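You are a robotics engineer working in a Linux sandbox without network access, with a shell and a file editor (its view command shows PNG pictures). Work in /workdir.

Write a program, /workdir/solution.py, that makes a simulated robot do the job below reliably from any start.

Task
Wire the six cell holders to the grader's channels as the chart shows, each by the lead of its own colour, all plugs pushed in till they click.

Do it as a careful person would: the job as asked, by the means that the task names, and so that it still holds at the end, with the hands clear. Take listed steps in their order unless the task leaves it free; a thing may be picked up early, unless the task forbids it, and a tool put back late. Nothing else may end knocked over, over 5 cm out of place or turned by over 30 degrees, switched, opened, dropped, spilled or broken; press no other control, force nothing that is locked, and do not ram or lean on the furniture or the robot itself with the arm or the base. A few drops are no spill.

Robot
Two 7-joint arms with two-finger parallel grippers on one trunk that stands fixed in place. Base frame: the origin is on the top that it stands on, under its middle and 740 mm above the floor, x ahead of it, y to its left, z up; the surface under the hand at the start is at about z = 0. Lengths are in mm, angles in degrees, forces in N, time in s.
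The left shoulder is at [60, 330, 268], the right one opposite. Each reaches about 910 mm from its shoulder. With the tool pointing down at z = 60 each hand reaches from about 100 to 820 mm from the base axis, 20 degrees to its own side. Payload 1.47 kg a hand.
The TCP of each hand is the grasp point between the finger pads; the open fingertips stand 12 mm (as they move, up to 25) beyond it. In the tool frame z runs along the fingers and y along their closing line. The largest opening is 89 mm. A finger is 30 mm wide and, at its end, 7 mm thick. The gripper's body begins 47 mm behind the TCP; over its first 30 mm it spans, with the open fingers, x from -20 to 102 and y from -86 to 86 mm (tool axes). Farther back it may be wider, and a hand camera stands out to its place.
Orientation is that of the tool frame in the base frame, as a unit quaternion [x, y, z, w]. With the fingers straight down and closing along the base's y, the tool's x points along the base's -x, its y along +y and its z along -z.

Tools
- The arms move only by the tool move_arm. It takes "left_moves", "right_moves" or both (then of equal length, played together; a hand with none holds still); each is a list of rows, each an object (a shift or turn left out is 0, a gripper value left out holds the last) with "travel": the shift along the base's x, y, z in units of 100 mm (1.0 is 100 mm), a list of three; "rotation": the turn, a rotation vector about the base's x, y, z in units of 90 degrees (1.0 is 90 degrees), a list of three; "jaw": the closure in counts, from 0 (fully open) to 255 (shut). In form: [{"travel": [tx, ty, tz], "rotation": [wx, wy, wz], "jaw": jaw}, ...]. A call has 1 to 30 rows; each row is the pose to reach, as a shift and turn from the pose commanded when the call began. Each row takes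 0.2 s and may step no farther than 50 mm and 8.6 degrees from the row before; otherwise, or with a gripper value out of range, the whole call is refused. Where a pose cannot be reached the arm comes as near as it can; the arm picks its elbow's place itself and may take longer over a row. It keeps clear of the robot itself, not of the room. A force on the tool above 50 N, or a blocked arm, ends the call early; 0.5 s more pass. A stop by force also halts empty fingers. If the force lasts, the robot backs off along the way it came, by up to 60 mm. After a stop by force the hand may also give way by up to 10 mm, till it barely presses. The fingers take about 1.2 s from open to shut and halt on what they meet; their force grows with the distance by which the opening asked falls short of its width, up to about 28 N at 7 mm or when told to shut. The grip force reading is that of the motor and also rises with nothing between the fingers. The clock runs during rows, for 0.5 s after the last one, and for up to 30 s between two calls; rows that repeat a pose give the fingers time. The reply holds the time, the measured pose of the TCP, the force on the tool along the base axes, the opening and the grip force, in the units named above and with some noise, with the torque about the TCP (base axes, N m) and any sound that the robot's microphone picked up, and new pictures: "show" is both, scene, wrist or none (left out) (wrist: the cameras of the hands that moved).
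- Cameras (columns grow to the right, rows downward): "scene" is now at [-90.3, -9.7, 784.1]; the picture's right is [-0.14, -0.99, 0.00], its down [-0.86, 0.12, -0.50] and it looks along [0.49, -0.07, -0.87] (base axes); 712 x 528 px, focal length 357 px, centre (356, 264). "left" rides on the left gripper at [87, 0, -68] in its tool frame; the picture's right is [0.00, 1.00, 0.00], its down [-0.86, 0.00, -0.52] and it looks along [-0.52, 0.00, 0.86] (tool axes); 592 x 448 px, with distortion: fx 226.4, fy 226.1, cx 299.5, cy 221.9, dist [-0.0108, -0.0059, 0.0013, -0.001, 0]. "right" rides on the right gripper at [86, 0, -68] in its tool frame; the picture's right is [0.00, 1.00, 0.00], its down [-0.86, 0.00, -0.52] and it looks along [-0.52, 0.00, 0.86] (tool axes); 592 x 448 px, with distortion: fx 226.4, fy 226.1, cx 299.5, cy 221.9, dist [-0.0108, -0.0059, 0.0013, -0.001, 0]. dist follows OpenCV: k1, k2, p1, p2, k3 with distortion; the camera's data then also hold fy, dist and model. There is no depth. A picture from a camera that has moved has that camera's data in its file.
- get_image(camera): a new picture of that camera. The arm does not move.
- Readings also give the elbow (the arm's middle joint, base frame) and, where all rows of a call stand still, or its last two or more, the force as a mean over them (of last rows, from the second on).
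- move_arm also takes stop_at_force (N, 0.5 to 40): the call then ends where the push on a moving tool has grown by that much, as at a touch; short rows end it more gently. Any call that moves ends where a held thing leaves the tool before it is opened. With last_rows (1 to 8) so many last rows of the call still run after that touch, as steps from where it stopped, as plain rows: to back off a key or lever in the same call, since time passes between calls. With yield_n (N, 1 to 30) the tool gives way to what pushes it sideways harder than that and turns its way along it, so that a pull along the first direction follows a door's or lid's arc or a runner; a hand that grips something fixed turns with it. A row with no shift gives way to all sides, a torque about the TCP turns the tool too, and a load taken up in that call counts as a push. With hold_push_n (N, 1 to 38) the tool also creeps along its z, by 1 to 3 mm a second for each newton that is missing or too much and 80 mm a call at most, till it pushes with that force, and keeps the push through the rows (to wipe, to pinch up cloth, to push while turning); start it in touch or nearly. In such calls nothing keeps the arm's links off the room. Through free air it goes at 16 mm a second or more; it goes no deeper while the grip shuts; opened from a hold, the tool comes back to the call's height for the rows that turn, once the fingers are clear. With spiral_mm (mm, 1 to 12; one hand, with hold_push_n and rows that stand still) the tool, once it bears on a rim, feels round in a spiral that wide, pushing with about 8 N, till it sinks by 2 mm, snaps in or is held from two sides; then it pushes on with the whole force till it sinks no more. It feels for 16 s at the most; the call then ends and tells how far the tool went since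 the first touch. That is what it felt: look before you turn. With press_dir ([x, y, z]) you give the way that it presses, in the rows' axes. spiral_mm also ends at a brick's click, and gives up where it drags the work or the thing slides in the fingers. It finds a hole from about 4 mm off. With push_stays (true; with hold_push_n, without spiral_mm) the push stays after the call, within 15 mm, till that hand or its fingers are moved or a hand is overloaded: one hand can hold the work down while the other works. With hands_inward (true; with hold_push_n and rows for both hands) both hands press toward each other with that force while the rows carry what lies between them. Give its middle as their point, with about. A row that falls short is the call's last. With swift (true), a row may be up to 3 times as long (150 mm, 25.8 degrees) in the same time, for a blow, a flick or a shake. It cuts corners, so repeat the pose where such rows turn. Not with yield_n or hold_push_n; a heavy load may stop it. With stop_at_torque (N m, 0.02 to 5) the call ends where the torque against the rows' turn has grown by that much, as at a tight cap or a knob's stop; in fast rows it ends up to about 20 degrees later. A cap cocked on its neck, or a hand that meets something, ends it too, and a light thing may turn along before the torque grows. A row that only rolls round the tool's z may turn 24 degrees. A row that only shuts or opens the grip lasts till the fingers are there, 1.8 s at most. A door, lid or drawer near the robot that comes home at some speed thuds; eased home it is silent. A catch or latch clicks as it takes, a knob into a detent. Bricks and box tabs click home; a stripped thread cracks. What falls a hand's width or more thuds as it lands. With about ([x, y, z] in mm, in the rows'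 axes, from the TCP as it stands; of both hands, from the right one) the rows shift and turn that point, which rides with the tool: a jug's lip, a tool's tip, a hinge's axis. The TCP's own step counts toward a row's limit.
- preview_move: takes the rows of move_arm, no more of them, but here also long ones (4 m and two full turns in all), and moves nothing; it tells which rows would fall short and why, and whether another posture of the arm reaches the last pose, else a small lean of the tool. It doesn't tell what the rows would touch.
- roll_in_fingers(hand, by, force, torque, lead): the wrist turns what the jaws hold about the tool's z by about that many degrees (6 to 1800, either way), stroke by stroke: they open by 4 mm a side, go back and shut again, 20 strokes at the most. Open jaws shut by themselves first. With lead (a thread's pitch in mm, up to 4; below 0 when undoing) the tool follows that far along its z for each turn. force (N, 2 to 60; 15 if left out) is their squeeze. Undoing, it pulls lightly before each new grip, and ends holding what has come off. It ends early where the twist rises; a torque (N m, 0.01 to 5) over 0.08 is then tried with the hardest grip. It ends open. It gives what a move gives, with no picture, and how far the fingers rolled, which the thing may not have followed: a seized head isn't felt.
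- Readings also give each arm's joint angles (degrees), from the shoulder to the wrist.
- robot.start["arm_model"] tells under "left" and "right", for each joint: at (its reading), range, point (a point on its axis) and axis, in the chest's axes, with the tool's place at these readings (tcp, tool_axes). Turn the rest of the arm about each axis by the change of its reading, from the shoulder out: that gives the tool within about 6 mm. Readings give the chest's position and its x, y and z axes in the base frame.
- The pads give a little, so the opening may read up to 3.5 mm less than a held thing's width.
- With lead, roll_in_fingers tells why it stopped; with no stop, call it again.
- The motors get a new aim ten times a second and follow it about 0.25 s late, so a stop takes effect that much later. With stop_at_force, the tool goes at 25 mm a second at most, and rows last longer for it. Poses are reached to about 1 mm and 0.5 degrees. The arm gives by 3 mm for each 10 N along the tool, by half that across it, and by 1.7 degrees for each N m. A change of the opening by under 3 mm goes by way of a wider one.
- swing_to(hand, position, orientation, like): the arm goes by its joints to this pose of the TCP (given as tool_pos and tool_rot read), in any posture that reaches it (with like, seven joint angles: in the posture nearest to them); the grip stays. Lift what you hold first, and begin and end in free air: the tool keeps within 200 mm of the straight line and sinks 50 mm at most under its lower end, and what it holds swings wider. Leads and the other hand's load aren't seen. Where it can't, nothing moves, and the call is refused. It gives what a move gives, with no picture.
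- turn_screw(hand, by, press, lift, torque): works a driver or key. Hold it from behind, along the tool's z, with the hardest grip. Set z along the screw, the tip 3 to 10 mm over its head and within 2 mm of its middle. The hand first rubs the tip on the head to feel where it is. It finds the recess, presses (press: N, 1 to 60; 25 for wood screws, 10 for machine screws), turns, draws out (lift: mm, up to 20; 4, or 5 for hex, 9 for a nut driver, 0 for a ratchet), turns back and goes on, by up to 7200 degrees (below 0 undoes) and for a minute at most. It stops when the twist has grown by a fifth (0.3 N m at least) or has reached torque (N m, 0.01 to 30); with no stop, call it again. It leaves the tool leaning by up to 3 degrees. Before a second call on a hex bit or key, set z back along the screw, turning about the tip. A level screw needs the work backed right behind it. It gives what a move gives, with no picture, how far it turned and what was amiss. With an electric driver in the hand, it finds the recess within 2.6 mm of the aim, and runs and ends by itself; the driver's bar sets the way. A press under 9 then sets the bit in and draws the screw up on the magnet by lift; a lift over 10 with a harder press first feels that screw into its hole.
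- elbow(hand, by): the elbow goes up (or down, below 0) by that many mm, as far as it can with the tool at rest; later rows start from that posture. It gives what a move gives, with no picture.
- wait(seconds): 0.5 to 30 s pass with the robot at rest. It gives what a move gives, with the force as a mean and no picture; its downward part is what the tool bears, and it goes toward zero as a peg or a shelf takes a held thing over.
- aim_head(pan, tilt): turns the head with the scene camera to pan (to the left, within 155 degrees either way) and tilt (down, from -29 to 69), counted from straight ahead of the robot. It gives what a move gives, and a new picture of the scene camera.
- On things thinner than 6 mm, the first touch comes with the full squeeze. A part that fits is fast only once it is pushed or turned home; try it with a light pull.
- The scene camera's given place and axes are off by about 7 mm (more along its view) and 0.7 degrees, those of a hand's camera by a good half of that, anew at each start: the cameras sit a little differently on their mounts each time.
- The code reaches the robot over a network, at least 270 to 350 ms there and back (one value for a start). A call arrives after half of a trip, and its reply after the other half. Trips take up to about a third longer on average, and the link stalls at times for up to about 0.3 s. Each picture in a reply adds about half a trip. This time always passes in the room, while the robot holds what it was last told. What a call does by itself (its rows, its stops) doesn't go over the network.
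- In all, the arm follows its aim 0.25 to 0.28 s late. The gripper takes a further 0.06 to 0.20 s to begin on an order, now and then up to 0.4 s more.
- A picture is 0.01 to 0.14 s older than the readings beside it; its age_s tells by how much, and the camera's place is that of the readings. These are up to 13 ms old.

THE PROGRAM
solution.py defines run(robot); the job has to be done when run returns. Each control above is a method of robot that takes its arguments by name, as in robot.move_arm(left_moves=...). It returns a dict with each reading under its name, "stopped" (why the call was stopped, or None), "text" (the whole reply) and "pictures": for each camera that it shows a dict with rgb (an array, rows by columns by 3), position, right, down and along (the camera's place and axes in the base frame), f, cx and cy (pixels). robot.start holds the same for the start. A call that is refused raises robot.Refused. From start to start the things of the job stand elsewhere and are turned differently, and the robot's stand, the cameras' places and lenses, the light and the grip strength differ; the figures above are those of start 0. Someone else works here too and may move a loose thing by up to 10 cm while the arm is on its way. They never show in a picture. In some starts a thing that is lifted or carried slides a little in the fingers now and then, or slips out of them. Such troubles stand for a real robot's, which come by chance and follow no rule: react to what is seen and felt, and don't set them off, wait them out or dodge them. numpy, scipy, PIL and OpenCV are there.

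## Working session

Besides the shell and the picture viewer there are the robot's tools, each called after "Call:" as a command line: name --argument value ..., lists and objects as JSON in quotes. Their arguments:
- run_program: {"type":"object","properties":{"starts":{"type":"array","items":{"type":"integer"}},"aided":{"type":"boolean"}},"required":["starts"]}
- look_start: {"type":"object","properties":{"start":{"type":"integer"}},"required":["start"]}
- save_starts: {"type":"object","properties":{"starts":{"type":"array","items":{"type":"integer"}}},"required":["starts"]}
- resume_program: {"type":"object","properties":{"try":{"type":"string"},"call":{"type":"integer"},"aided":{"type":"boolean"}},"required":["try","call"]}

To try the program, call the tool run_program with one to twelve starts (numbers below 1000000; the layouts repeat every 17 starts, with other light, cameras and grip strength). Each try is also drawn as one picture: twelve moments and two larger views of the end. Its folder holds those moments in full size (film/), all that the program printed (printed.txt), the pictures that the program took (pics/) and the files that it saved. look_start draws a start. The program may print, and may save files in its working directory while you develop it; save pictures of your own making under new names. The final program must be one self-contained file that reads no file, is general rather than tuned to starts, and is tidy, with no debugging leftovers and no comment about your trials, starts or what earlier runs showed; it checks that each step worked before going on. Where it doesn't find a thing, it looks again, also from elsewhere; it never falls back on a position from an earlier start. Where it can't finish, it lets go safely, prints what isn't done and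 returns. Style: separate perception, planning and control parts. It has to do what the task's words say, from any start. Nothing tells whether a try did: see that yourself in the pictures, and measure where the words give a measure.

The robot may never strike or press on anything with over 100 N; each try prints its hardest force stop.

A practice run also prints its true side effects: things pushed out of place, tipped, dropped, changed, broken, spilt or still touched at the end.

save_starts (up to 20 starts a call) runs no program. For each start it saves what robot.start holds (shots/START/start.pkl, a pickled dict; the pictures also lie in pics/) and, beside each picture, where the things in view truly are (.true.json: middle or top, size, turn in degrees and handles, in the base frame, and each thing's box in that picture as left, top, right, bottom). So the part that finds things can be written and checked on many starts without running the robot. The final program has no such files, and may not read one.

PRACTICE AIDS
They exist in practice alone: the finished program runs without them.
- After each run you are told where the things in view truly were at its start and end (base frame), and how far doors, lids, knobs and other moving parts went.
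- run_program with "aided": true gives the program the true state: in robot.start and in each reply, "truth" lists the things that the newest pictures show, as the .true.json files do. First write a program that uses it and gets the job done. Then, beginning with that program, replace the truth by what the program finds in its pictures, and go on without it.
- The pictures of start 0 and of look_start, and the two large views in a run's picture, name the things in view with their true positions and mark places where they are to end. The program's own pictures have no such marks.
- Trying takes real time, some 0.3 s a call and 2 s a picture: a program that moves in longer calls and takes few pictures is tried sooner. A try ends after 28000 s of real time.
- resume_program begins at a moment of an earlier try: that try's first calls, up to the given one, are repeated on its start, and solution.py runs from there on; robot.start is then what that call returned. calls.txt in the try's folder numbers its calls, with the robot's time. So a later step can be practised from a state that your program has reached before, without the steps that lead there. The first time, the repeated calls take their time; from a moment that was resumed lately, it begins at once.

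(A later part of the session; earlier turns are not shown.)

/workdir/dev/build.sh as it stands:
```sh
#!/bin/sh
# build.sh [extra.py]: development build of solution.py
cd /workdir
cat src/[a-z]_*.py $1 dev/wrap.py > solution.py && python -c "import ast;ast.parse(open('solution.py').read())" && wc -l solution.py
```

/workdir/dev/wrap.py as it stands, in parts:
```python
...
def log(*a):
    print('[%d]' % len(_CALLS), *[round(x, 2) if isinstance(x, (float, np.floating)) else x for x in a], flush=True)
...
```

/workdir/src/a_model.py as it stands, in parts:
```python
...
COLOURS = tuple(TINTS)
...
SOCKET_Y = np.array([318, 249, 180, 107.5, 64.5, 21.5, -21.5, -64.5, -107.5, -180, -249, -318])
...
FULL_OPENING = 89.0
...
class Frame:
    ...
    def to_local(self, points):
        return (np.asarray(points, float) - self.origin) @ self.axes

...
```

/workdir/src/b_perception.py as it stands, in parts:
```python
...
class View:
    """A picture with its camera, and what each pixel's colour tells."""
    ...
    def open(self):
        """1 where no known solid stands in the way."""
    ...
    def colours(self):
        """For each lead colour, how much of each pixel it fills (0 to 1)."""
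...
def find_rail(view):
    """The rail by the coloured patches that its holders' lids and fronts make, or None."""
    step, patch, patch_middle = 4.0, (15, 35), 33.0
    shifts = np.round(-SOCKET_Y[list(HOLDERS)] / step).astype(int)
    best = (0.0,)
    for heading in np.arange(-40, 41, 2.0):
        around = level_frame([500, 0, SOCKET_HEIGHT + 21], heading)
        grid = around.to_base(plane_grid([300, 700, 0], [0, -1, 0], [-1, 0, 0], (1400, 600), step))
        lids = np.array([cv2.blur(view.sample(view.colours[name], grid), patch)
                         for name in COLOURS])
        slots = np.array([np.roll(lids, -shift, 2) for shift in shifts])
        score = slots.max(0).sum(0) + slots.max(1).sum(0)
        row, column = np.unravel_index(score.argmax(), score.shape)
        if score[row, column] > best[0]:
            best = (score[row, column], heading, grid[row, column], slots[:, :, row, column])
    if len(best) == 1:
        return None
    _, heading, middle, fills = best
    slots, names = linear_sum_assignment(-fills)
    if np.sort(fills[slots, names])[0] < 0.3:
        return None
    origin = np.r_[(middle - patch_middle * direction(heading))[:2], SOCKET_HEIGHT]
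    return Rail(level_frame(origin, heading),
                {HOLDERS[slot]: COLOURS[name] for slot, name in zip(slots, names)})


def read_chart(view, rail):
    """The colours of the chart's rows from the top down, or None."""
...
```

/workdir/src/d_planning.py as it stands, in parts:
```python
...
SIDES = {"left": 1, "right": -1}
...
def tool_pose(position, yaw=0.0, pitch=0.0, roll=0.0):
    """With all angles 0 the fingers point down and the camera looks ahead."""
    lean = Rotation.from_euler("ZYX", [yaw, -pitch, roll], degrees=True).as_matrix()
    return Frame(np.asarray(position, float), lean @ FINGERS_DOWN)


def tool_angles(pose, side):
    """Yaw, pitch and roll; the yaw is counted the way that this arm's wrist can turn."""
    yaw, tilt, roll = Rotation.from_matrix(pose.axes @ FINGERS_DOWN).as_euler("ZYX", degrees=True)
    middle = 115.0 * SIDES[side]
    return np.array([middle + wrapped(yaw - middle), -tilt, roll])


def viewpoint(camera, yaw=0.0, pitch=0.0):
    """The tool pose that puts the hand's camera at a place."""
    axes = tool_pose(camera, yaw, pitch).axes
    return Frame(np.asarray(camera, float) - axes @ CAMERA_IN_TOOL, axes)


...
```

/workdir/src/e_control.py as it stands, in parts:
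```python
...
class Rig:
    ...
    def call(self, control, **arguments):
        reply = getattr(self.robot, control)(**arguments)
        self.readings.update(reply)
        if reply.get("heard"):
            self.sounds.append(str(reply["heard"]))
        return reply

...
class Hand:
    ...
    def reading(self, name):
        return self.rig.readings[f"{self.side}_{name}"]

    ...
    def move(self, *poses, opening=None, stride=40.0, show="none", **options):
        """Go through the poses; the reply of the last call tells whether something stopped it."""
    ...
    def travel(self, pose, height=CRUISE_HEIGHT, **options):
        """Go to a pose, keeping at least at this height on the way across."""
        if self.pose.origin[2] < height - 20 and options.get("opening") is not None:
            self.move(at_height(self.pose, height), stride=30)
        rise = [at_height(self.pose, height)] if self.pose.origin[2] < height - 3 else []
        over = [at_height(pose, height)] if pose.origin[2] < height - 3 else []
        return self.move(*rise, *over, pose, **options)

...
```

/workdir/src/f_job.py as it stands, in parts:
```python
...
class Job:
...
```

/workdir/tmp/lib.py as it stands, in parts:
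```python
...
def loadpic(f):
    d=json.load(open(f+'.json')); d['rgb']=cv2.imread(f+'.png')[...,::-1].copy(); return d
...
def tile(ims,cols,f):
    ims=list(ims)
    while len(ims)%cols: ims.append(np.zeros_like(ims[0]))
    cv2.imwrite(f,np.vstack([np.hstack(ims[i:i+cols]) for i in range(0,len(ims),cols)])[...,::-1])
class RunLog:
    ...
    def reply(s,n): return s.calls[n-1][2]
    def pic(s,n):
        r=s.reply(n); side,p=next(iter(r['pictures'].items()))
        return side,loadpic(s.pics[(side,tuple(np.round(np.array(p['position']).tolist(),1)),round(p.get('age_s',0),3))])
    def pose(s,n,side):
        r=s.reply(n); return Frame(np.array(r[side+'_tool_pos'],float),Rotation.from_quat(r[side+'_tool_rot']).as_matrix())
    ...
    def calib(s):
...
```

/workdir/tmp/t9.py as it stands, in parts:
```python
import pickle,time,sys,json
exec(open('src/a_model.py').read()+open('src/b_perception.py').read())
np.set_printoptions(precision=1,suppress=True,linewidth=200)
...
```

View /workdir/tmp/a.png

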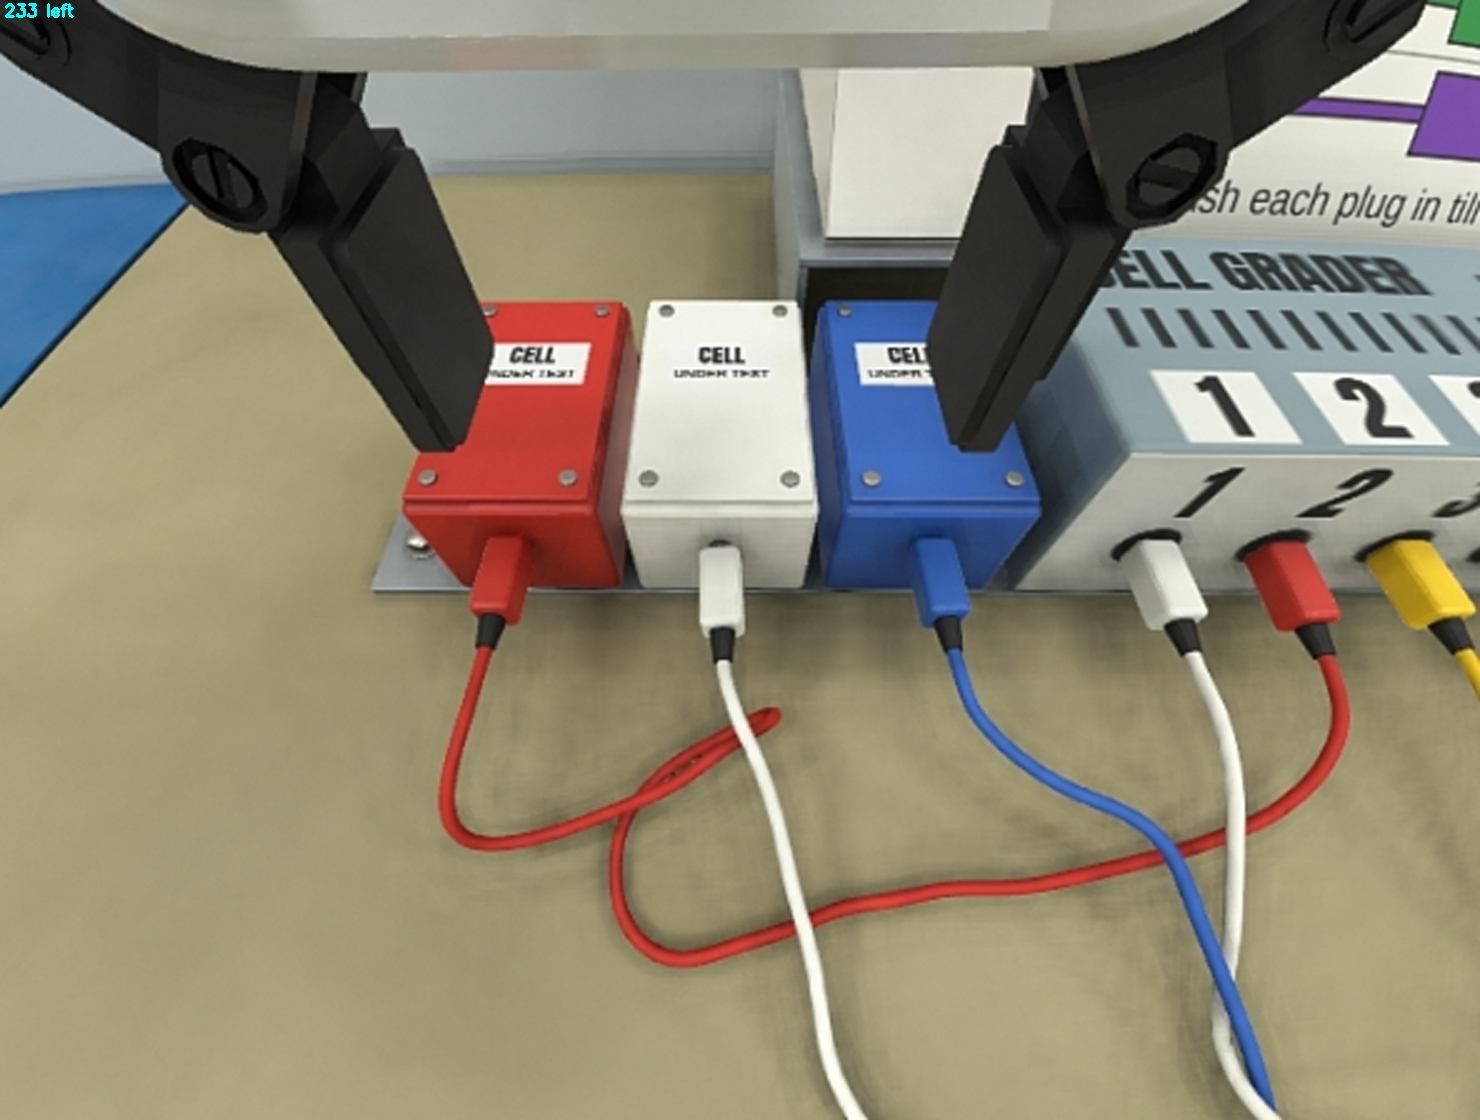

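View /workdir/tmp/b.png

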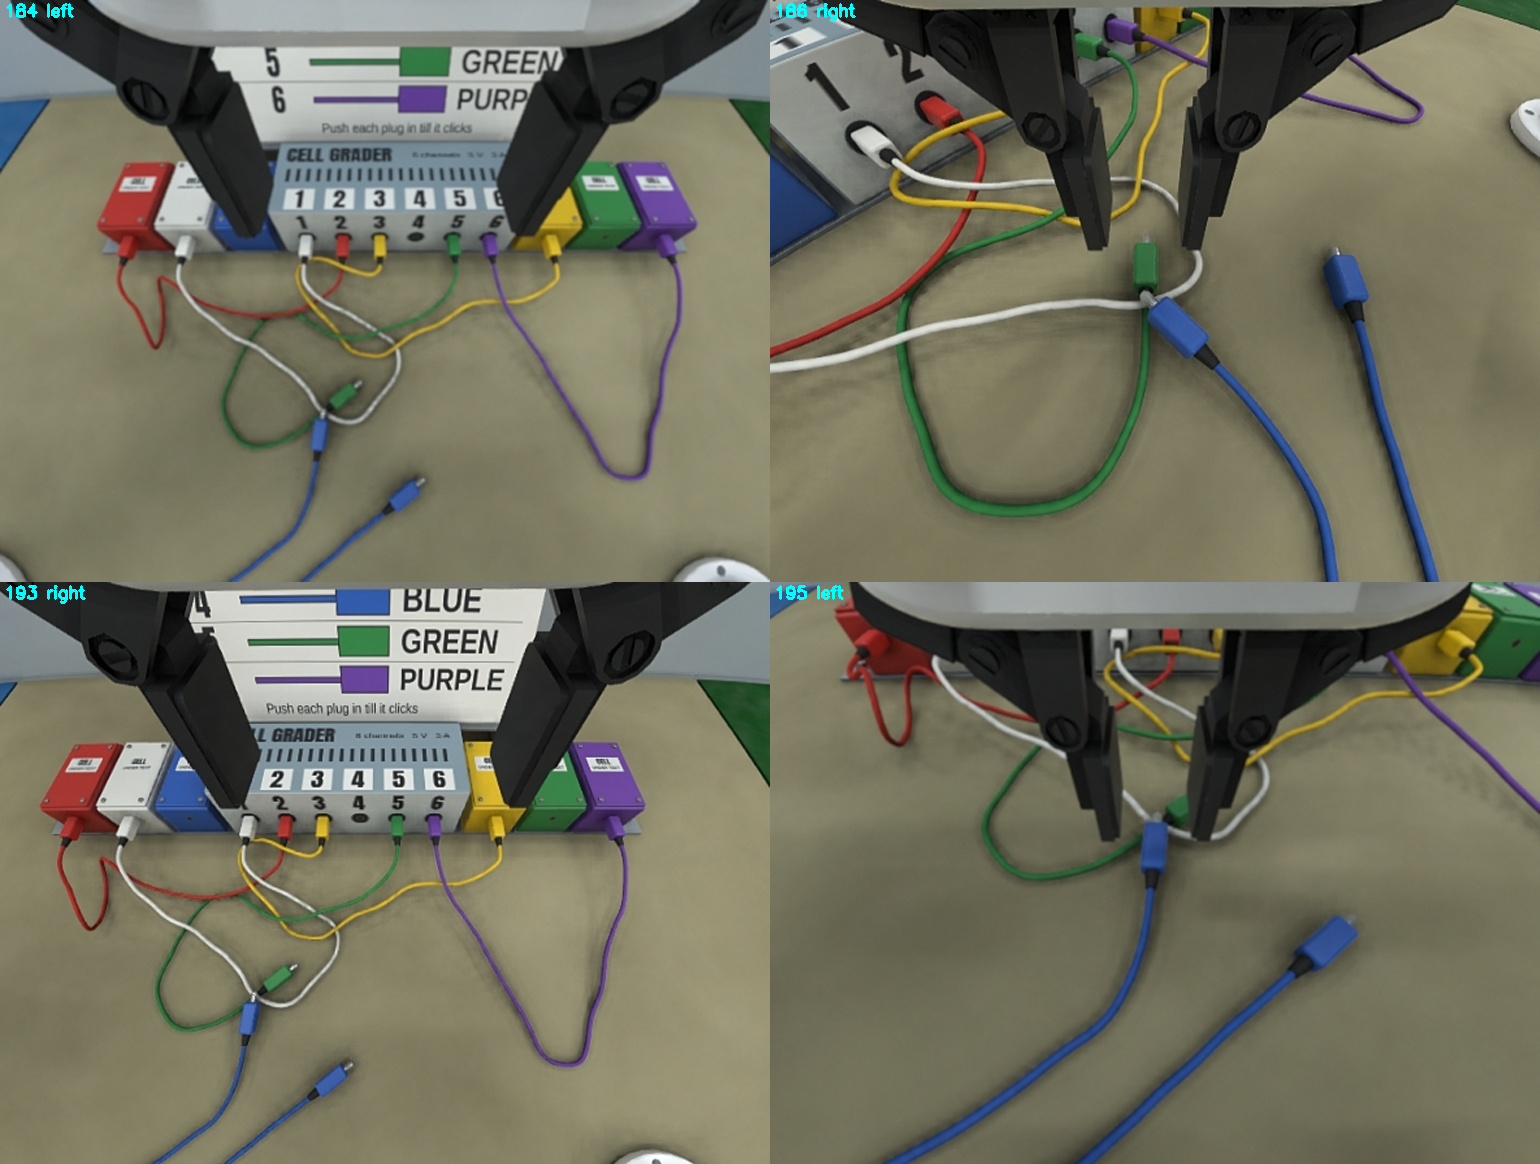

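```bash
cd /workdir && cat > dev/exp2.py <<'EOF'


def dev_run(robot):
    job = Job(robot)
    side = 'left' if robot.start['left_width'] < 20 else 'right'
    h = job.hands[side]; o = job.hands['left' if side == 'right' else 'right']
    p0 = h.pose.origin; yaw0 = tool_angles(h.pose, side)[0]
    if side == 'left': goal, yaw1, up = [353, 194], 0, 1
    elif p0[0] > 300: goal, yaw1, up = [352, -373], -180, -1
    else: goal, yaw1, up = [352, -422], -180, -1
    s = SIDES[o.side]
    o.travel(viewpoint([170, s * 190 + p0[1] , 190], -s * 50, 22), opening=FULL_OPENING)
    def step(name, pose, **kw):
        r = h.move(pose, stride=20, stop_at_force=3, **kw)
        r2 = job.rig.call('move_arm', left_moves=[{}] * 3, right_moves=[{}] * 3, show='wrist')
        log(name, h.pose.origin, tool_angles(h.pose, side), h.reading('mean force'), h.opening, np.round(h.reading('joint angles')), r['clock'])
    step('lift', tool_pose([*p0[:2], 110], yaw0))
    step('lift', tool_pose([*p0[:2], 180], yaw0, up * 30))
    step('half', tool_pose([*(p0[:2] + goal) / 2, 180], yaw0, up * 30))
    step('over', tool_pose([*goal, 180], yaw0, up * 30))
    step('turn', tool_pose([*goal, 180], yaw1, 0))
    step('down', tool_pose([*goal, 84], yaw1, 0))
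EOF
dev/build.sh dev/exp2.py
```

```text
1319 solution.py
```

Call:
resume_program --try "runs/011_start2" --call 120 --aided true

```text
start 2: the program ran to its end; ended at 331 s after 13 calls; force stops 0; side effects: gr lead white a is still touched; gr lead yellow is still touched; picture: runs/012_start2/film.png
truly, at the start (base frame, mm): red lead middle [396.0, 172.0, 3.0]; red plug middle [373.0, 31.0, 7.0], turned -72.0 degrees; red plug middle [411.0, 21.0, 7.0], turned 96.0 degrees; white lead middle [382.0, -203.0, 3.0]; white plug middle [301.0, -83.0, 7.0], turned 123.0 degrees; white plug middle [333.0, -60.0, 7.0], turned 127.0 degrees; blue lead middle [310.0, 130.0, 3.0]; blue plug middle [213.0, 15.0, 7.0], turned 63.0 degrees; blue plug middle [247.0, -6.0, 7.0], turned -7.0 degrees; yellow lead middle [409.0, -296.0, 4.0]; yellow plug middle [363.0, -161.0, 7.0], turned 111.0 degrees; yellow plug middle [400.0, -145.0, 7.0], turned 128.0 degrees; green lead middle [289.0, 231.0, 3.0]; green plug middle [279.0, 83.0, 7.0], turned -78.0 degrees; green plug middle [324.0, 85.0, 7.0], turned -57.0 degrees; purple lead middle [301.0, -290.0, 3.0]
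truly, at the end (base frame, mm): red lead middle [379.0, 185.0, 17.0]; red plug middle [431.0, 10.0, 36.0], turned 30.0 degrees; red plug middle [431.0, 263.0, 36.0], turned 82.0 degrees; white lead middle [352.0, -67.0, 43.0]; white plug middle [316.0, 19.0, 163.0], turned 94.0 degrees; white plug middle [430.0, 53.0, 37.0], turned 158.0 degrees; blue lead middle [324.0, 141.0, 10.0]; blue plug middle [213.0, 15.0, 7.0], turned 141.0 degrees; blue plug middle [431.0, 125.0, 37.0], turned 37.0 degrees; yellow lead middle [349.0, -64.0, 112.0]; yellow plug middle [430.0, -34.0, 37.0], turned 172.0 degrees; yellow plug middle [429.0, -230.0, 39.0], turned 168.0 degrees; green lead middle [289.0, 231.0, 3.0]; green plug middle [279.0, 83.0, 7.0], turned -80.0 degrees; green plug middle [324.0, 85.0, 7.0], turned -89.0 degrees; purple lead middle [300.0, -290.0, 3.0]
[3] lift [298.4 -88.4 108.2] [101.8   0.    0.2] [0.05, 0.06, 0.0] 12.9 [  1.  24.  62. 123. -28.  49.   2.] 307.8
[5] lift [296.3 -89.1 181.7] [102.1  30.   -0.5] [0.08, -0.13, -0.62] 12.9 [ 29.  39.  51.  83. -29. 102.   4.] 313.4
[6] STOPPED stopped in row 5 (left hand): the force on the tool changed by as much as was asked; the commanded pose now lies on the row's line, as far along as the tool got
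[7] half [312.3 -16.4 179.8] [101.8  30.1  -0.3] [1.1, -1.82, -1.5] 12.9 [ 14.  28.  55. 100. -26.  95.  -2.] 319.3
[8] STOPPED stopped in row 1 (left hand): the force on the tool changed by as much as was asked; the commanded pose now lies on the row's line, as far along as the tool got
[9] over [315.   -8.7 180.1] [101.8  30.   -0.1] [1.66, -2.66, -2.39] 12.9 [ 12.  27.  55. 102. -26.  94.  -3.] 322.6
[10] STOPPED stopped in row 2 (left hand): the force on the tool changed by as much as was asked; the commanded pose now lies on the row's line, as far along as the tool got
[11] turn [315.9  -5.5 179.7] [99.9 29.2 -0.2] [1.5, -3.34, -2.57] 12.9 [ 11.  25.  56. 104. -26.  93.  -5.] 325.7
[12] STOPPED stopped in row 2 (left hand): the force on the tool changed by as much as was asked; the commanded pose now lies on the row's line, as far along as the tool got
[13] down [317.7   2.1 176.9] [94.4 27.7 -0.2] [2.03, -4.32, -3.16] 12.9 [  8.  22.  58. 108. -27.  89. -10.] 329.1
real 85 cpu 1 calls 13 clock 330.5
```

Call:
resume_program --try "runs/011_start0" --call 151 --aided true

```text
start 0: the program ran to its end; ended at 436 s after 13 calls; force stops 0; side effects: none; picture: runs/013_start0/film.png
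truly, at the start (base frame, mm): red lead middle [374.0, 93.0, 3.0]; red plug middle [319.0, -47.0, 7.0], turned 90.0 degrees; red plug middle [358.0, -56.0, 7.0], turned 74.0 degrees; white lead middle [295.0, -369.0, 3.0]; white plug middle [303.0, -219.0, 7.0], turned 101.0 degrees; white plug middle [342.0, -226.0, 7.0], turned 47.0 degrees; blue lead middle [249.0, 168.0, 3.0]; blue plug middle [171.0, 39.0, 7.0], turned 90.0 degrees; blue plug middle [208.0, 24.0, 7.0], turned 94.0 degrees; yellow lead middle [387.0, -288.0, 3.0]; yellow plug middle [376.0, -139.0, 7.0], turned 86.0 degrees; yellow plug middle [416.0, -141.0, 7.0], turned 41.0 degrees; green lead middle [235.0, 170.0, 4.0]; green plug middle [273.0, 28.0, 7.0], turned -65.0 degrees; green plug middle [311.0, 40.0, 7.0], turned 54.0 degrees; purple lead middle [261.0, -199.0, 3.0]
truly, at the end (base frame, mm): red lead middle [367.0, 167.0, 18.0]; red plug middle [431.0, 10.0, 37.0], turned 30.0 degrees; white lead middle [345.0, 46.0, 25.0]; white plug middle [430.0, 52.0, 37.0], turned 135.0 degrees; white plug middle [430.0, 193.0, 37.0], turned 153.0 degrees; blue lead middle [250.0, 167.0, 3.0]; blue plug middle [171.0, 39.0, 7.0], turned 90.0 degrees; blue plug middle [208.0, 24.0, 7.0], turned -175.0 degrees; yellow lead middle [360.0, -103.0, 31.0]; yellow plug middle [430.0, -234.0, 36.0], turned -112.0 degrees; yellow plug middle [430.0, -34.0, 36.0], turned 120.0 degrees; green lead middle [289.0, 34.0, 11.0]; green plug middle [267.0, 18.0, 8.0], turned -28.0 degrees; green plug middle [430.0, -119.0, 37.0], turned 9.0 degrees; purple lead middle [312.0, -170.0, 9.0]; purple plug middle [308.0, -30.0, 7.0], turned -175.0 degrees
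[3] lift [314.5 -35.7 108.7] [-72.5  -0.3   0. ] [-0.03, 0.21, -0.02] 0.0 [ 14.  -5.  35. 144.   5.  41. -62.] 396.1
[5] lift [316.4 -37.3 180.7] [-72.5 -30.   -0. ] [0.16, -0.08, 0.07] 0.0 [  20.  -18.   16.  147.   46.   50. -103.] 401.6
[7] half [ 332.3 -204.9  179.9] [-72.5 -30.   -0. ] [-0.03, -0.11, -0.15] 0.0 [   6.  -27.   -1.  153.   32.   65. -120.] 411.1
[9] over [ 352.7 -372.6  180.2] [-72.5 -30.   -0. ] [-0.14, 0.02, -0.07] 0.0 [  -5.  -16.  -18.  142.   18.   74. -138.] 420.6
[11] turn [ 351.6 -373.   181. ] [-180.    -0.1    0.1] [-0.1, 0.08, -0.15] 0.0 [-33. -35.  24. 154.  16.  60. -22.] 427.1
[13] down [ 352.2 -372.8   82.8] [-180.    -0.1    0.1] [-0.17, 0.25, 0.16] 0.0 [-34. -21.  28. 163.  16.  37. -20.] 433.7
real 66 cpu 1 calls 13 clock 435.3
```

Call:
resume_program --try "runs/011_start1" --call 135 --aided true

```text
start 1: the program ran to its end; ended at 426 s after 13 calls; force stops 0; side effects: none; picture: runs/014_start1/film.png
truly, at the start (base frame, mm): red lead middle [355.0, 51.0, 3.0]; red plug middle [332.0, -97.0, 7.0], turned 103.0 degrees; red plug middle [372.0, -97.0, 7.0], turned -133.0 degrees; white lead middle [281.0, -336.0, 3.0]; white plug middle [287.0, -185.0, 7.0], turned 0.0 degrees; white plug middle [324.0, -195.0, 7.0], turned -21.0 degrees; blue lead middle [260.0, 49.0, 3.0]; blue plug middle [180.0, -77.0, 7.0], turned -179.0 degrees; blue plug middle [215.0, -96.0, 7.0], turned 51.0 degrees; yellow lead middle [349.0, -365.0, 3.0]; yellow plug middle [364.0, -216.0, 7.0], turned 76.0 degrees; yellow plug middle [402.0, -225.0, 7.0], turned 31.0 degrees; green lead middle [269.0, 141.0, 4.0]; green plug middle [300.0, 4.0, 7.0], turned -71.0 degrees; green plug middle [345.0, 5.0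, 7.0], turned -58.0 degrees; purple lead middle [240.0, -419.0, 3.0]
truly, at the end (base frame, mm): red lead middle [362.0, 115.0, 14.0]; red plug middle [430.0, -40.0, 36.0], turned 85.0 degrees; red plug middle [431.0, 213.0, 37.0], turned 2.0 degrees; white lead middle [331.0, -5.0, 18.0]; white plug middle [430.0, 144.0, 37.0], turned -154.0 degrees; white plug middle [430.0, 2.0, 37.0], turned 163.0 degrees; blue lead middle [259.0, 49.0, 3.0]; blue plug middle [180.0, -77.0, 7.0], turned 75.0 degrees; blue plug middle [216.0, -96.0, 7.0], turned 31.0 degrees; yellow lead middle [292.0, -197.0, 17.0]; yellow plug middle [431.0, -84.0, 36.0], turned -137.0 degrees; yellow plug middle [431.0, -285.0, 36.0], turned 97.0 degrees; green lead middle [282.0, -44.0, 12.0]; green plug middle [430.0, -169.0, 37.0], turned 7.0 degrees; green plug middle [372.0, 11.0, 7.0], turned -61.0 degrees; purple lead middle [284.0, -234.0, 5.0]
[3] lift [263.  -56.  109.6] [-62.8  -0.    0. ] [0.03, 0.13, -0.06] 0.0 [ 20. -16.  34. 152.  14.  42. -74.] 387.1
[4] STOPPED stopped in row 1 (right hand): the force on the tool changed by as much as was asked; the commanded pose now lies on the row's line, as far along as the tool got
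[5] lift [263.2 -56.  113.5] [-62.9  -1.3  -0. ] [0.16, 0.04, 0.1] 0.0 [ 21. -17.  33. 153.  15.  42. -76.] 390.3
[6] STOPPED stopped in row 1 (right hand): the force on the tool changed by as much as was asked; the commanded pose now lies on the row's line, as far along as the tool got
[7] half [263.3 -56.  113.7] [-63.1  -1.7   0.2] [0.0, -0.23, 0.15] 0.0 [ 21. -17.  32. 153.  16.  42. -76.] 393.3
[9] over [ 350.6 -422.8  181. ] [-62.8 -29.9   0.3] [-0.21, -0.1, 0.09] 0.0 [   0.  -10.  -29.  134.   13.   79. -150.] 411.2
[11] turn [ 352.  -422.7  179.5] [-179.8   -0.1   -0.5] [0.06, 0.15, 0.08] 0.0 [-29. -30.  11. 152.   7.  57. -24.] 417.9
[13] down [ 352.6 -421.6   84.2] [-180.3    0.1    0. ] [0.12, -0.01, 0.06] 0.0 [-29. -17.  12. 160.   6.  36. -21.] 424.3
real 50 cpu 1 calls 13 clock 425.7
```

```bash
ls /workdir/runs
```

```text
002_start1
003_start0
004_start0
005_start0
006_start0
007_start0
009_start0
010_start0
011_start0
011_start1
011_start2
011_start3
012_start2
013_start0
014_start1
```

```bash
cd /workdir && ls runs/012_start2/pics | head -40; python - <<'EOF'
exec(open('/workdir/tmp/lib.py').read())
fs=sorted(glob.glob('runs/012_start2/pics/*.png'))
l=[f for f in fs if 'left' in f][-6:][:3]; r=[f for f in fs if 'right' in f][-6:][:3]
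tile([cv2.imread(f)[::-1,::-1,::-1] for f in l+r],3,'tmp/a.png')
EOF
```

```text
155_left.json
155_left.png
155_right.json
155_right.png
157_left.json
157_left.png
157_right.json
157_right.png
160_left.json
160_left.png
160_right.json
160_right.png
162_left.json
162_left.png
162_right.json
162_right.png
164_left.json
164_left.png
164_right.json
164_right.png
166_left.json
166_left.png
166_right.json
166_right.png
```

View /workdir/tmp/a.png

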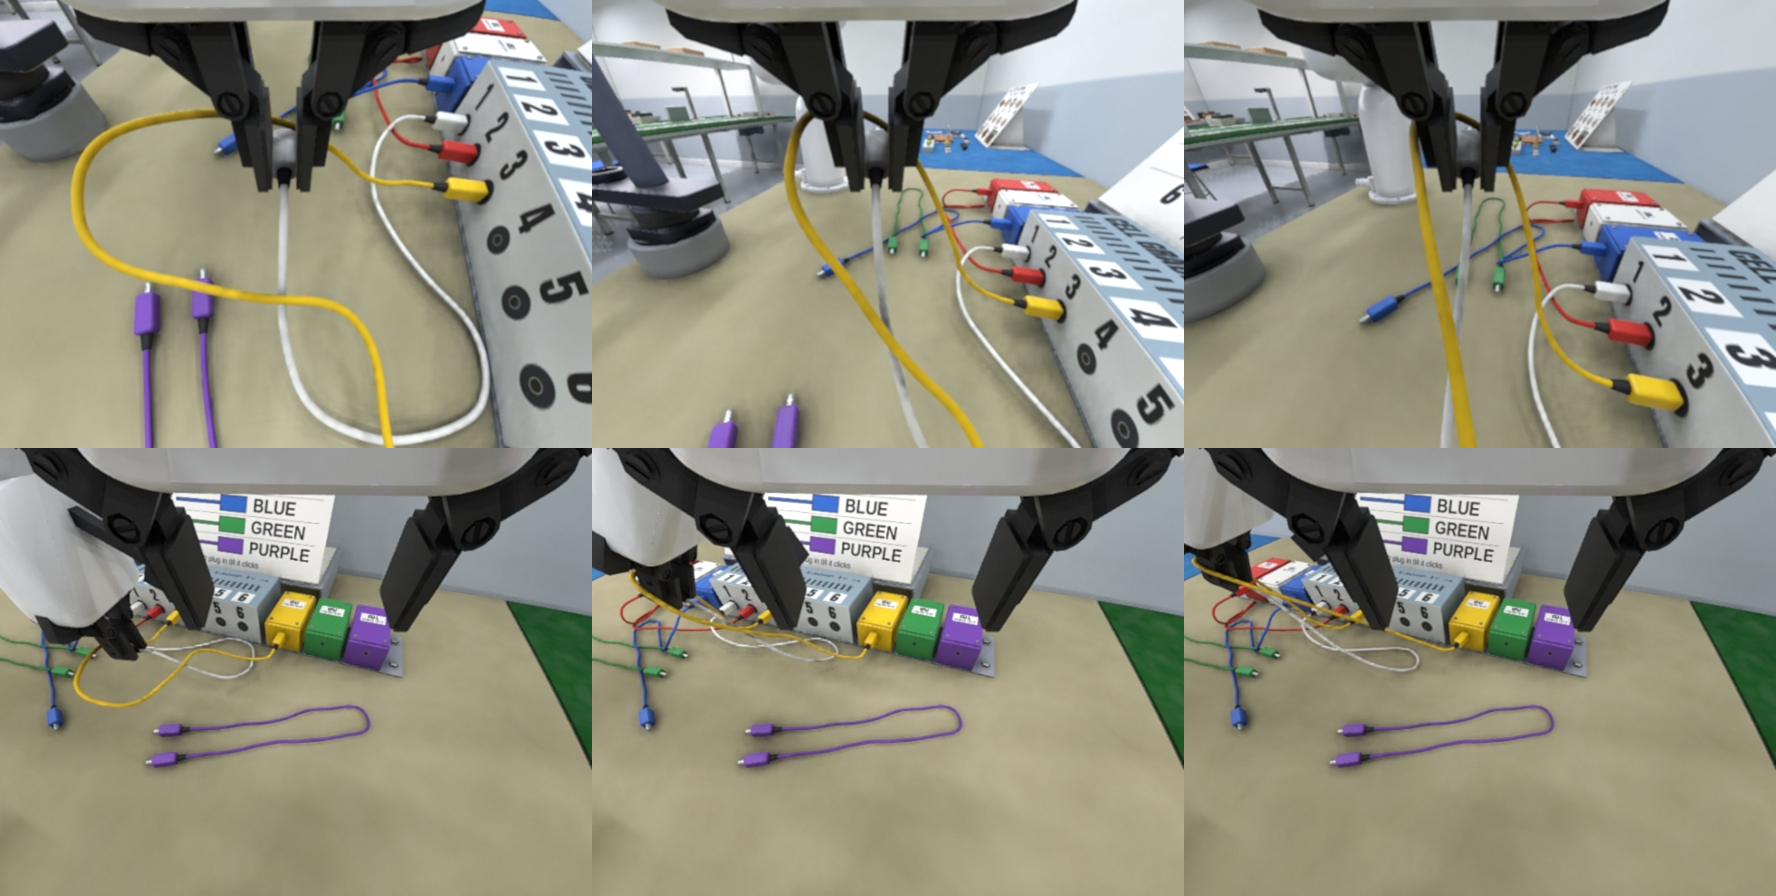

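```bash
cd /workdir && python - <<'EOF'
exec(open('/workdir/tmp/lib.py').read())
L=RunLog('runs/011_start1')
last=None
print([x for x in L.reply(233)['truth']][:2])
for n in range(120,len(L.calls)+1):
    t=L.reply(n).get('truth') or []
    w=[(np.round(x['centre'],1).tolist()) for x in t if x['name']=='white plug' and x['centre'][1]>120 and x['centre'][2]>30]
    if w and w!=last: print(n,w); last=w
for s in range(4):
    L=RunLog('runs/011_start%d'%s); L.calib()
    seen={}
    for n in range(1,len(L.calls)+1):
        if not L.reply(n)['pictures']: continue
        for x in L.reply(n).get('truth') or []:
            if 'plug' in x['name'] and 30<x['centre'][2]<42:
                l=L.rail.frame.to_local(x['centre']); i=np.abs(SOCKET_Y-l[1]).argmin()
                if abs(l[0]+14)<8: seen.setdefault(int(i),[]).append(l-[-14,SOCKET_Y[i],0])
    print(s,{i:(np.min(v,0)[0].round(1).item(),np.max(v,0)[0].round(1).item()) for i,v in sorted(seen.items())})
EOF
```

```text
[{'name': 'red lead', 'centre': [364.0, 114.0, 14.0], 'corners': [[409.0, -41.0, 33.0], [409.0, 213.0, 37.0], [358.0, 214.0, 22.0], [374.0, -31.0, 23.0]], 'top_z': 38.0}, {'name': 'red plug', 'centre': [430.0, -41.0, 35.0], 'size': [13.0, 13.0, 48.0], 'yaw': 159.0, 'tilt': 94, 'foot_top_z': [27.0, 43.0]}]
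122 [[359.0, 145.0, 61.0]]
123 [[415.0, 143.0, 44.0]]
124 [[416.0, 146.0, 38.0]]
125 [[416.0, 145.0, 40.0]]
126 [[430.0, 144.0, 37.0]]
135 [[430.0, 143.0, 37.0]]
136 [[430.0, 141.0, 36.0]]
140 [[430.0, 140.0, 36.0]]
141 [[427.0, 141.0, 37.0]]
142 [[427.0, 143.0, 36.0]]
0 {0: (-0.4, -0.4), 1: (-1.4, -1.4), 3: (-1.4, -1.4), 4: (-0.4, -0.4), 5: (-1.4, -1.4), 7: (-1.4, -1.4), 9: (-0.4, -0.4), 10: (-1.4, -1.4)}
1 {0: (0.0, 0.0), 1: (-3.9, -0.9), 2: (-0.9, -0.9), 3: (-0.8, -0.8), 4: (-0.8, -0.8), 5: (0.2, 0.2), 6: (-0.7, -0.7), 7: (-0.7, -0.7), 9: (-0.6, -0.6), 10: (0.4, 0.4)}
2 {0: (-0.3, -0.3), 1: (-0.1, -0.1), 2: (-0.9, -0.9), 3: (-0.7, 0.3), 4: (-0.6, -0.6), 5: (-1.5, -0.5), 6: (-0.4, -0.4), 7: (-0.3, -0.3), 9: (-2.0, 0.0), 10: (0.2, 0.2)}
3 {0: (0.4, 0.4), 1: (0.4, 0.4), 2: (-0.6, -0.6), 3: (0.4, 0.4), 4: (0.5, 0.5), 5: (-0.5, 0.5), 6: (0.5, 0.5), 7: (-0.5, -0.5), 9: (-0.5, -0.5), 10: (0.5, 0.5)}
```

```bash
cd /workdir && python - <<'EOF'
exec(open('/workdir/tmp/lib.py').read())
L=RunLog('runs/011_start1')
for n in range(134,146):
    t=L.reply(n).get('truth') or []
    print(n,[(x['centre'],x['tilt']) for x in t if x['name']=='white plug'], L.reply(n).get('heard'))
print(L.reply(137)['text'][-200:])
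print(L.reply(141)['text'][-200:])
for s in range(4):
    L=RunLog('runs/011_start%d'%s)
    print(s,[(n+1,c[2]['heard']) for n,c in enumerate(L.calls) if c[2].get('heard')])
L=RunLog('runs/009_start0')
print([(n+1,c[2]['heard']) for n,c in enumerate(L.calls) if c[2].get('heard')])
EOF
grep -n -i -E "pop|snap" runs/011_start1/calls.txt | head -30; sed -n 135,143p runs/011_start1/calls.txt | cut -c1-200; ls runs/011_start1
```

```text
134 [([430.0, 144.0, 37.0], 88), ([430.0, 2.0, 36.0], 89)] None
135 [([430.0, 143.0, 37.0], 88), ([430.0, 2.0, 36.0], 89)] None
136 [([430.0, 141.0, 36.0], 90), ([430.0, 0.0, 36.0], 89)] None
137 [([430.0, 141.0, 36.0], 90), ([401.0, -19.0, 17.0], 69)] pop
138 [([430.0, 141.0, 36.0], 90), ([401.0, -18.0, 20.0], 75)] None
139 [([430.0, 141.0, 36.0], 90), ([396.0, -17.0, 22.0], 81)] None
140 [([430.0, 140.0, 36.0], 89), ([381.0, -22.0, 23.0], 59)] None
141 [([427.0, 141.0, 37.0], 88), ([378.0, -22.0, 19.0], 38)] None
142 [([427.0, 143.0, 36.0], 89), ([389.0, -13.0, 10.0], 83)] None
143 [([427.0, 143.0, 36.0], 89), ([389.0, -13.0, 10.0], 83)] None
144 [([427.0, 143.0, 36.0], 89), ([389.0, -13.0, 10.0], 83)] None
145 [([427.0, 143.0, 36.0], 89), ([389.0, -13.0, 10.0], 83)] None
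ht joints allow a turn about the tool's z of: [170.0, -220.0]
chest position: [-0.2, 0.0, 268.2]
chest axes: [[1.0, 0.0, 0.0], [0.0, 1.0, 0.0], [0.0, 0.0, 1.0]]
head pan, tilt: [-5.0, 55.0]
heard: pop
 547.0]
right joints allow a turn about the tool's z of: [270.0, -180.0]
chest position: [-0.2, 0.0, 268.2]
chest axes: [[1.0, 0.0, 0.0], [0.0, 1.0, 0.0], [0.0, 0.0, 1.0]]
head pan, tilt: [-5.0, 55.0]
0 [(28, 'snap'), (42, 'snap'), (66, 'snap'), (80, 'snap'), (98, 'snap'), (113, 'snap'), (127, 'snap'), (141, 'snap'), (153, 'pop'), (174, 'snap'), (191, 'snap')]
1 [(27, 'snap'), (43, 'snap'), (57, 'snap'), (69, 'snap'), (84, 'snap'), (98, 'snap'), (111, 'snap'), (126, 'snap'), (137, 'pop'), (163, 'snap'), (177, 'snap'), (192, 'snap'), (204, 'snap'), (230, 'snap')]
2 [(30, 'snap'), (45, 'snap'), (57, 'snap'), (72, 'snap'), (98, 'snap'), (112, 'snap'), (121, 'pop'), (125, 'snap'), (161, 'snap'), (175, 'snap'), (190, 'snap'), (204, 'snap'), (220, 'snap'), (234, 'snap')]
3 [(52, 'snap'), (65, 'snap'), (93, 'snap'), (107, 'snap'), (127, 'snap'), (141, 'snap'), (154, 'snap'), (168, 'snap'), (181, 'snap'), (204, 'snap'), (217, 'snap'), (230, 'snap')]
[(29, 'snap'), (52, 'snap'), (65, 'snap'), (140, 'pop'), (391, 'snap')]
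135 380.3 s move_arm
136 386.5 s move_arm
137 391.4 s move_arm
138 392.9 s move_arm
139 394.3 s move_arm
140 396.0 s move_arm
141 399.4 s move_arm
142 402.8 s move_arm
143 405.4 s move_arm
calib.pkl
calls.txt
film
film.png
log.pkl
pics
printed.txt
solution.py
```

```bash
cd /workdir && cat > tmp/t20.py <<'EOF'
exec(open('/workdir/tmp/lib.py').read())
L=RunLog('runs/011_start3')
ims=[]
for n in (3,4,5):
    side,p=L.pic(n); v=View(p)
    lab=np.zeros(v.rgb.shape,np.float32)
    for c,col in zip(COLOURS,[(255,0,0),(255,255,0),(0,255,0),(0,0,255),(200,0,255),(255,255,255)]): lab+=v.colours[c][...,None]*col
    ims+= [v.rgb,lab.clip(0,255).astype(np.uint8)]
tile(ims,2,'tmp/a.png')
EOF
python tmp/t20.py
```

```text
(no output)
```

View /workdir/tmp/a.png

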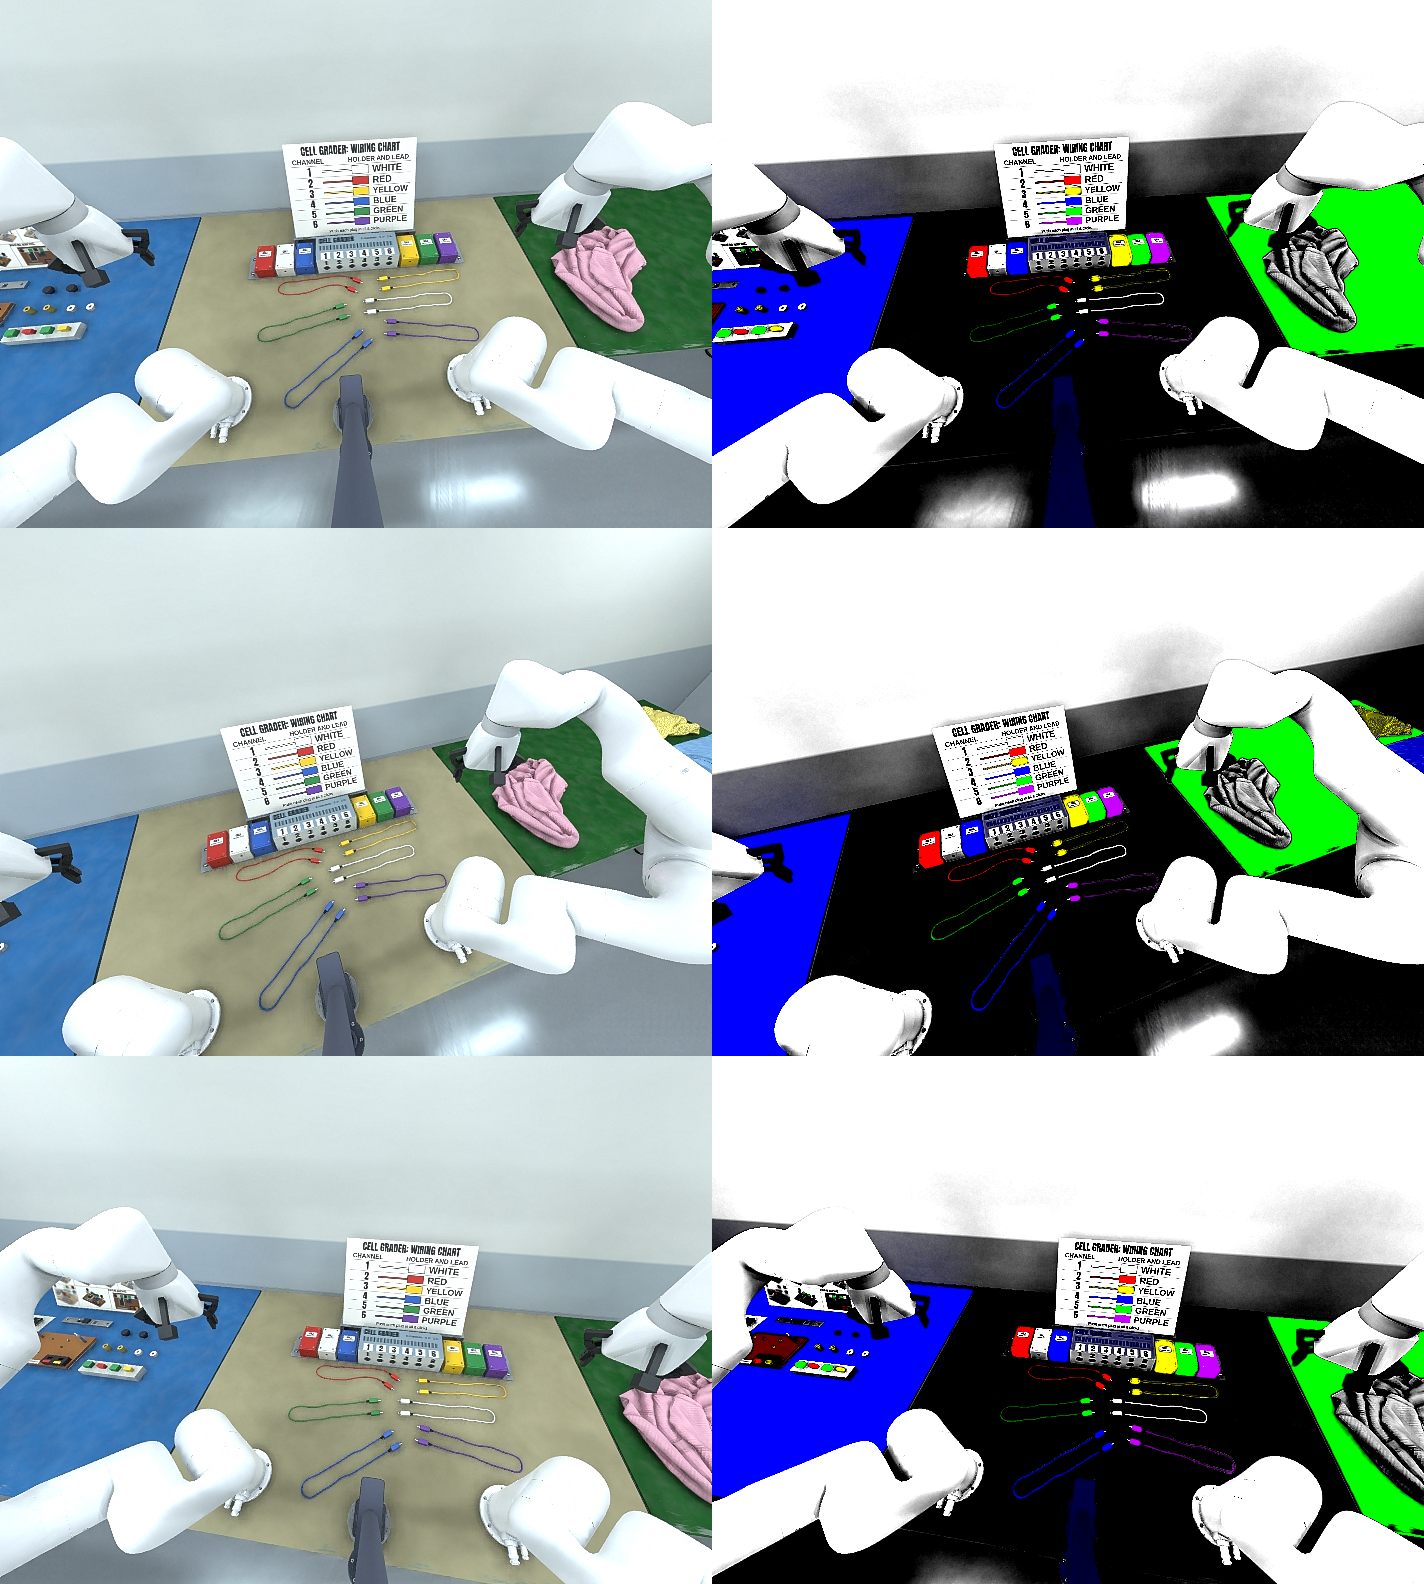

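```bash
cd /workdir && python - <<'EOF'
import re
s=open('src/b_perception.py').read()
s=s.replace("        score = slots.max(0).sum(0) + slots.max(1).sum(0)\n","        score = (slots.max(0) + 0.05).prod(0) * (slots.max(1) + 0.05).prod(0)\n")
open('src/b_perception.py','w').write(s)
EOF
cat > tmp/t21.py <<'EOF'
exec(open('/workdir/tmp/lib.py').read())
fs=sorted(glob.glob('shots/*/pics/*scene.png'),key=lambda f:int(f.split('/')[1]))+sorted(glob.glob('runs/011*/pics/*scene.png'))
for f in fs:
    v=View(loadpic(f[:-4])); r=find_rail(v)
    print(f,r and (r.frame.origin,r.frame.heading,''.join(c[0] for c in r.holder_colours.values())), r and ''.join(c[0] for c in read_chart(v,r) or []))
EOF
time python tmp/t21.py
```

```text
shots/0/pics/000_scene.png (array([443., -44.,  36.]), 0.0, 'rwbygp') wrybgp
shots/1/pics/000_scene.png (array([ 455., -104.,   36.]), 0.0, 'rwbygp') wrybgp
shots/2/pics/000_scene.png (array([447., -52.,  36.]), 0.0, 'rwbygp') 
shots/3/pics/000_scene.png (array([435., -56.,  36.]), 0.0, 'rwbygp') 
shots/4/pics/000_scene.png (array([ 399., -160.,   36.]), 0.0, 'rwbygp') wrybgp
shots/5/pics/000_scene.png (array([447., -56.,  36.]), 0.0, 'rwbygp') wrybgp
shots/6/pics/000_scene.png (array([435., -64.,  36.]), 0.0, 'rwbygp') 
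shots/7/pics/000_scene.png (array([ 391., -152.,   36.]), 0.0, 'rwbygp') wrybgp
shots/8/pics/000_scene.png (array([423., -52.,  36.]), 0.0, 'rwbygp') wrybgp
shots/9/pics/000_scene.png (array([447., -60.,  36.]), 0.0, 'rwbygp') wrybgp
shots/10/pics/000_scene.png (array([439., -12.,  36.]), 0.0, 'rwbygp') 
shots/11/pics/000_scene.png (array([ 455., -104.,   36.]), 0.0, 'rwbygp') 
shots/12/pics/000_scene.png (array([431., -60.,  36.]), 0.0, 'rwbygp') wrybgp
shots/13/pics/000_scene.png (array([ 451., -116.,   36.]), 0.0, 'rwbygp') wrybgp
shots/14/pics/000_scene.png (array([ 391., -100.,   36.]), 0.0, 'rwbygp') wrybgp
shots/15/pics/000_scene.png (array([455., -60.,  36.]), 0.0, 'rwbygp') wrybgp
shots/16/pics/000_scene.png (array([431., -44.,  36.]), 0.0, 'rwbygp') wrybgp
shots/17/pics/000_scene.png (array([439., -48.,  36.]), 0.0, 'rwbygp') 
shots/18/pics/000_scene.png (array([ 467., -108.,   36.]), 0.0, 'rwbygp') wrybgp
shots/19/pics/000_scene.png (array([447., -60.,  36.]), 0.0, 'rwbygp') 
shots/20/pics/000_scene.png (array([443., -60.,  36.]), 0.0, 'rwbygp') wrybgp
shots/21/pics/000_scene.png (array([ 395., -160.,   36.]), 0.0, 'rwbygp') wrybgp
shots/22/pics/000_scene.png (array([447., -60.,  36.]), 0.0, 'rwbygp') 
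shots/23/pics/000_scene.png (array([455., -56.,  36.]), 0.0, 'rwbygp') wrybgp
shots/24/pics/000_scene.png (array([ 383., -148.,   36.]), 0.0, 'rwbygp') wrybgp
shots/25/pics/000_scene.png (array([459., -48.,  36.]), 0.0, 'rwbygp') wrybgp
shots/26/pics/000_scene.png (array([440.9, -58. ,  36. ]), -2.0, 'rwbygp') 
shots/27/pics/000_scene.png (array([455.,  -4.,  36.]), 0.0, 'rwbygp') wrybgp
shots/28/pics/000_scene.png (array([ 459., -100.,   36.]), 0.0, 'rwbygp') wrybgp
shots/29/pics/000_scene.png (array([453.2, -50.4,  36. ]), -2.0, 'rwbygp') wrybgp
shots/30/pics/000_scene.png (array([451., -96.,  36.]), 0.0, 'rwbygp') wrybgp
shots/31/pics/000_scene.png (array([ 395., -104.,   36.]), 0.0, 'rwbygp') 
shots/32/pics/000_scene.png (array([451., -60.,  36.]), 0.0, 'rwbygp') 
shots/33/pics/000_scene.png (array([447., -52.,  36.]), 0.0, 'rwbygp') wrybgp
runs/011_start0/pics/000_scene.png (array([443., -44.,  36.]), 0.0, 'rwbygp') wrybgp
runs/011_start0/pics/004_scene.png (array([443., -44.,  36.]), 0.0, 'rwbygp') wrybgp
runs/011_start1/pics/000_scene.png (array([ 455., -104.,   36.]), 0.0, 'rwbygp') wrybgp
runs/011_start1/pics/004_scene.png (array([ 455., -104.,   36.]), 0.0, 'rwbygp') wrybgp
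runs/011_start2/pics/000_scene.png (array([447., -52.,  36.]), 0.0, 'rwbygp') 
runs/011_start2/pics/004_scene.png (array([447., -48.,  36.]), 0.0, 'rwbygp') wrybgp
runs/011_start3/pics/000_scene.png (array([435., -56.,  36.]), 0.0, 'rwbygp') 
runs/011_start3/pics/004_scene.png (array([439., -56.,  36.]), 0.0, 'rwbygp') wrybgp
runs/011_start3/pics/005_scene.png (array([439., -60.,  36.]), 0.0, 'rwbygp') wrybgp
runs/011_start3/pics/006_scene.png (array([443., -56.,  36.]), 0.0, 'rwbygp') wrybgp
real	0m35.033s
user	0m34.515s
sys	0m0.369s
```

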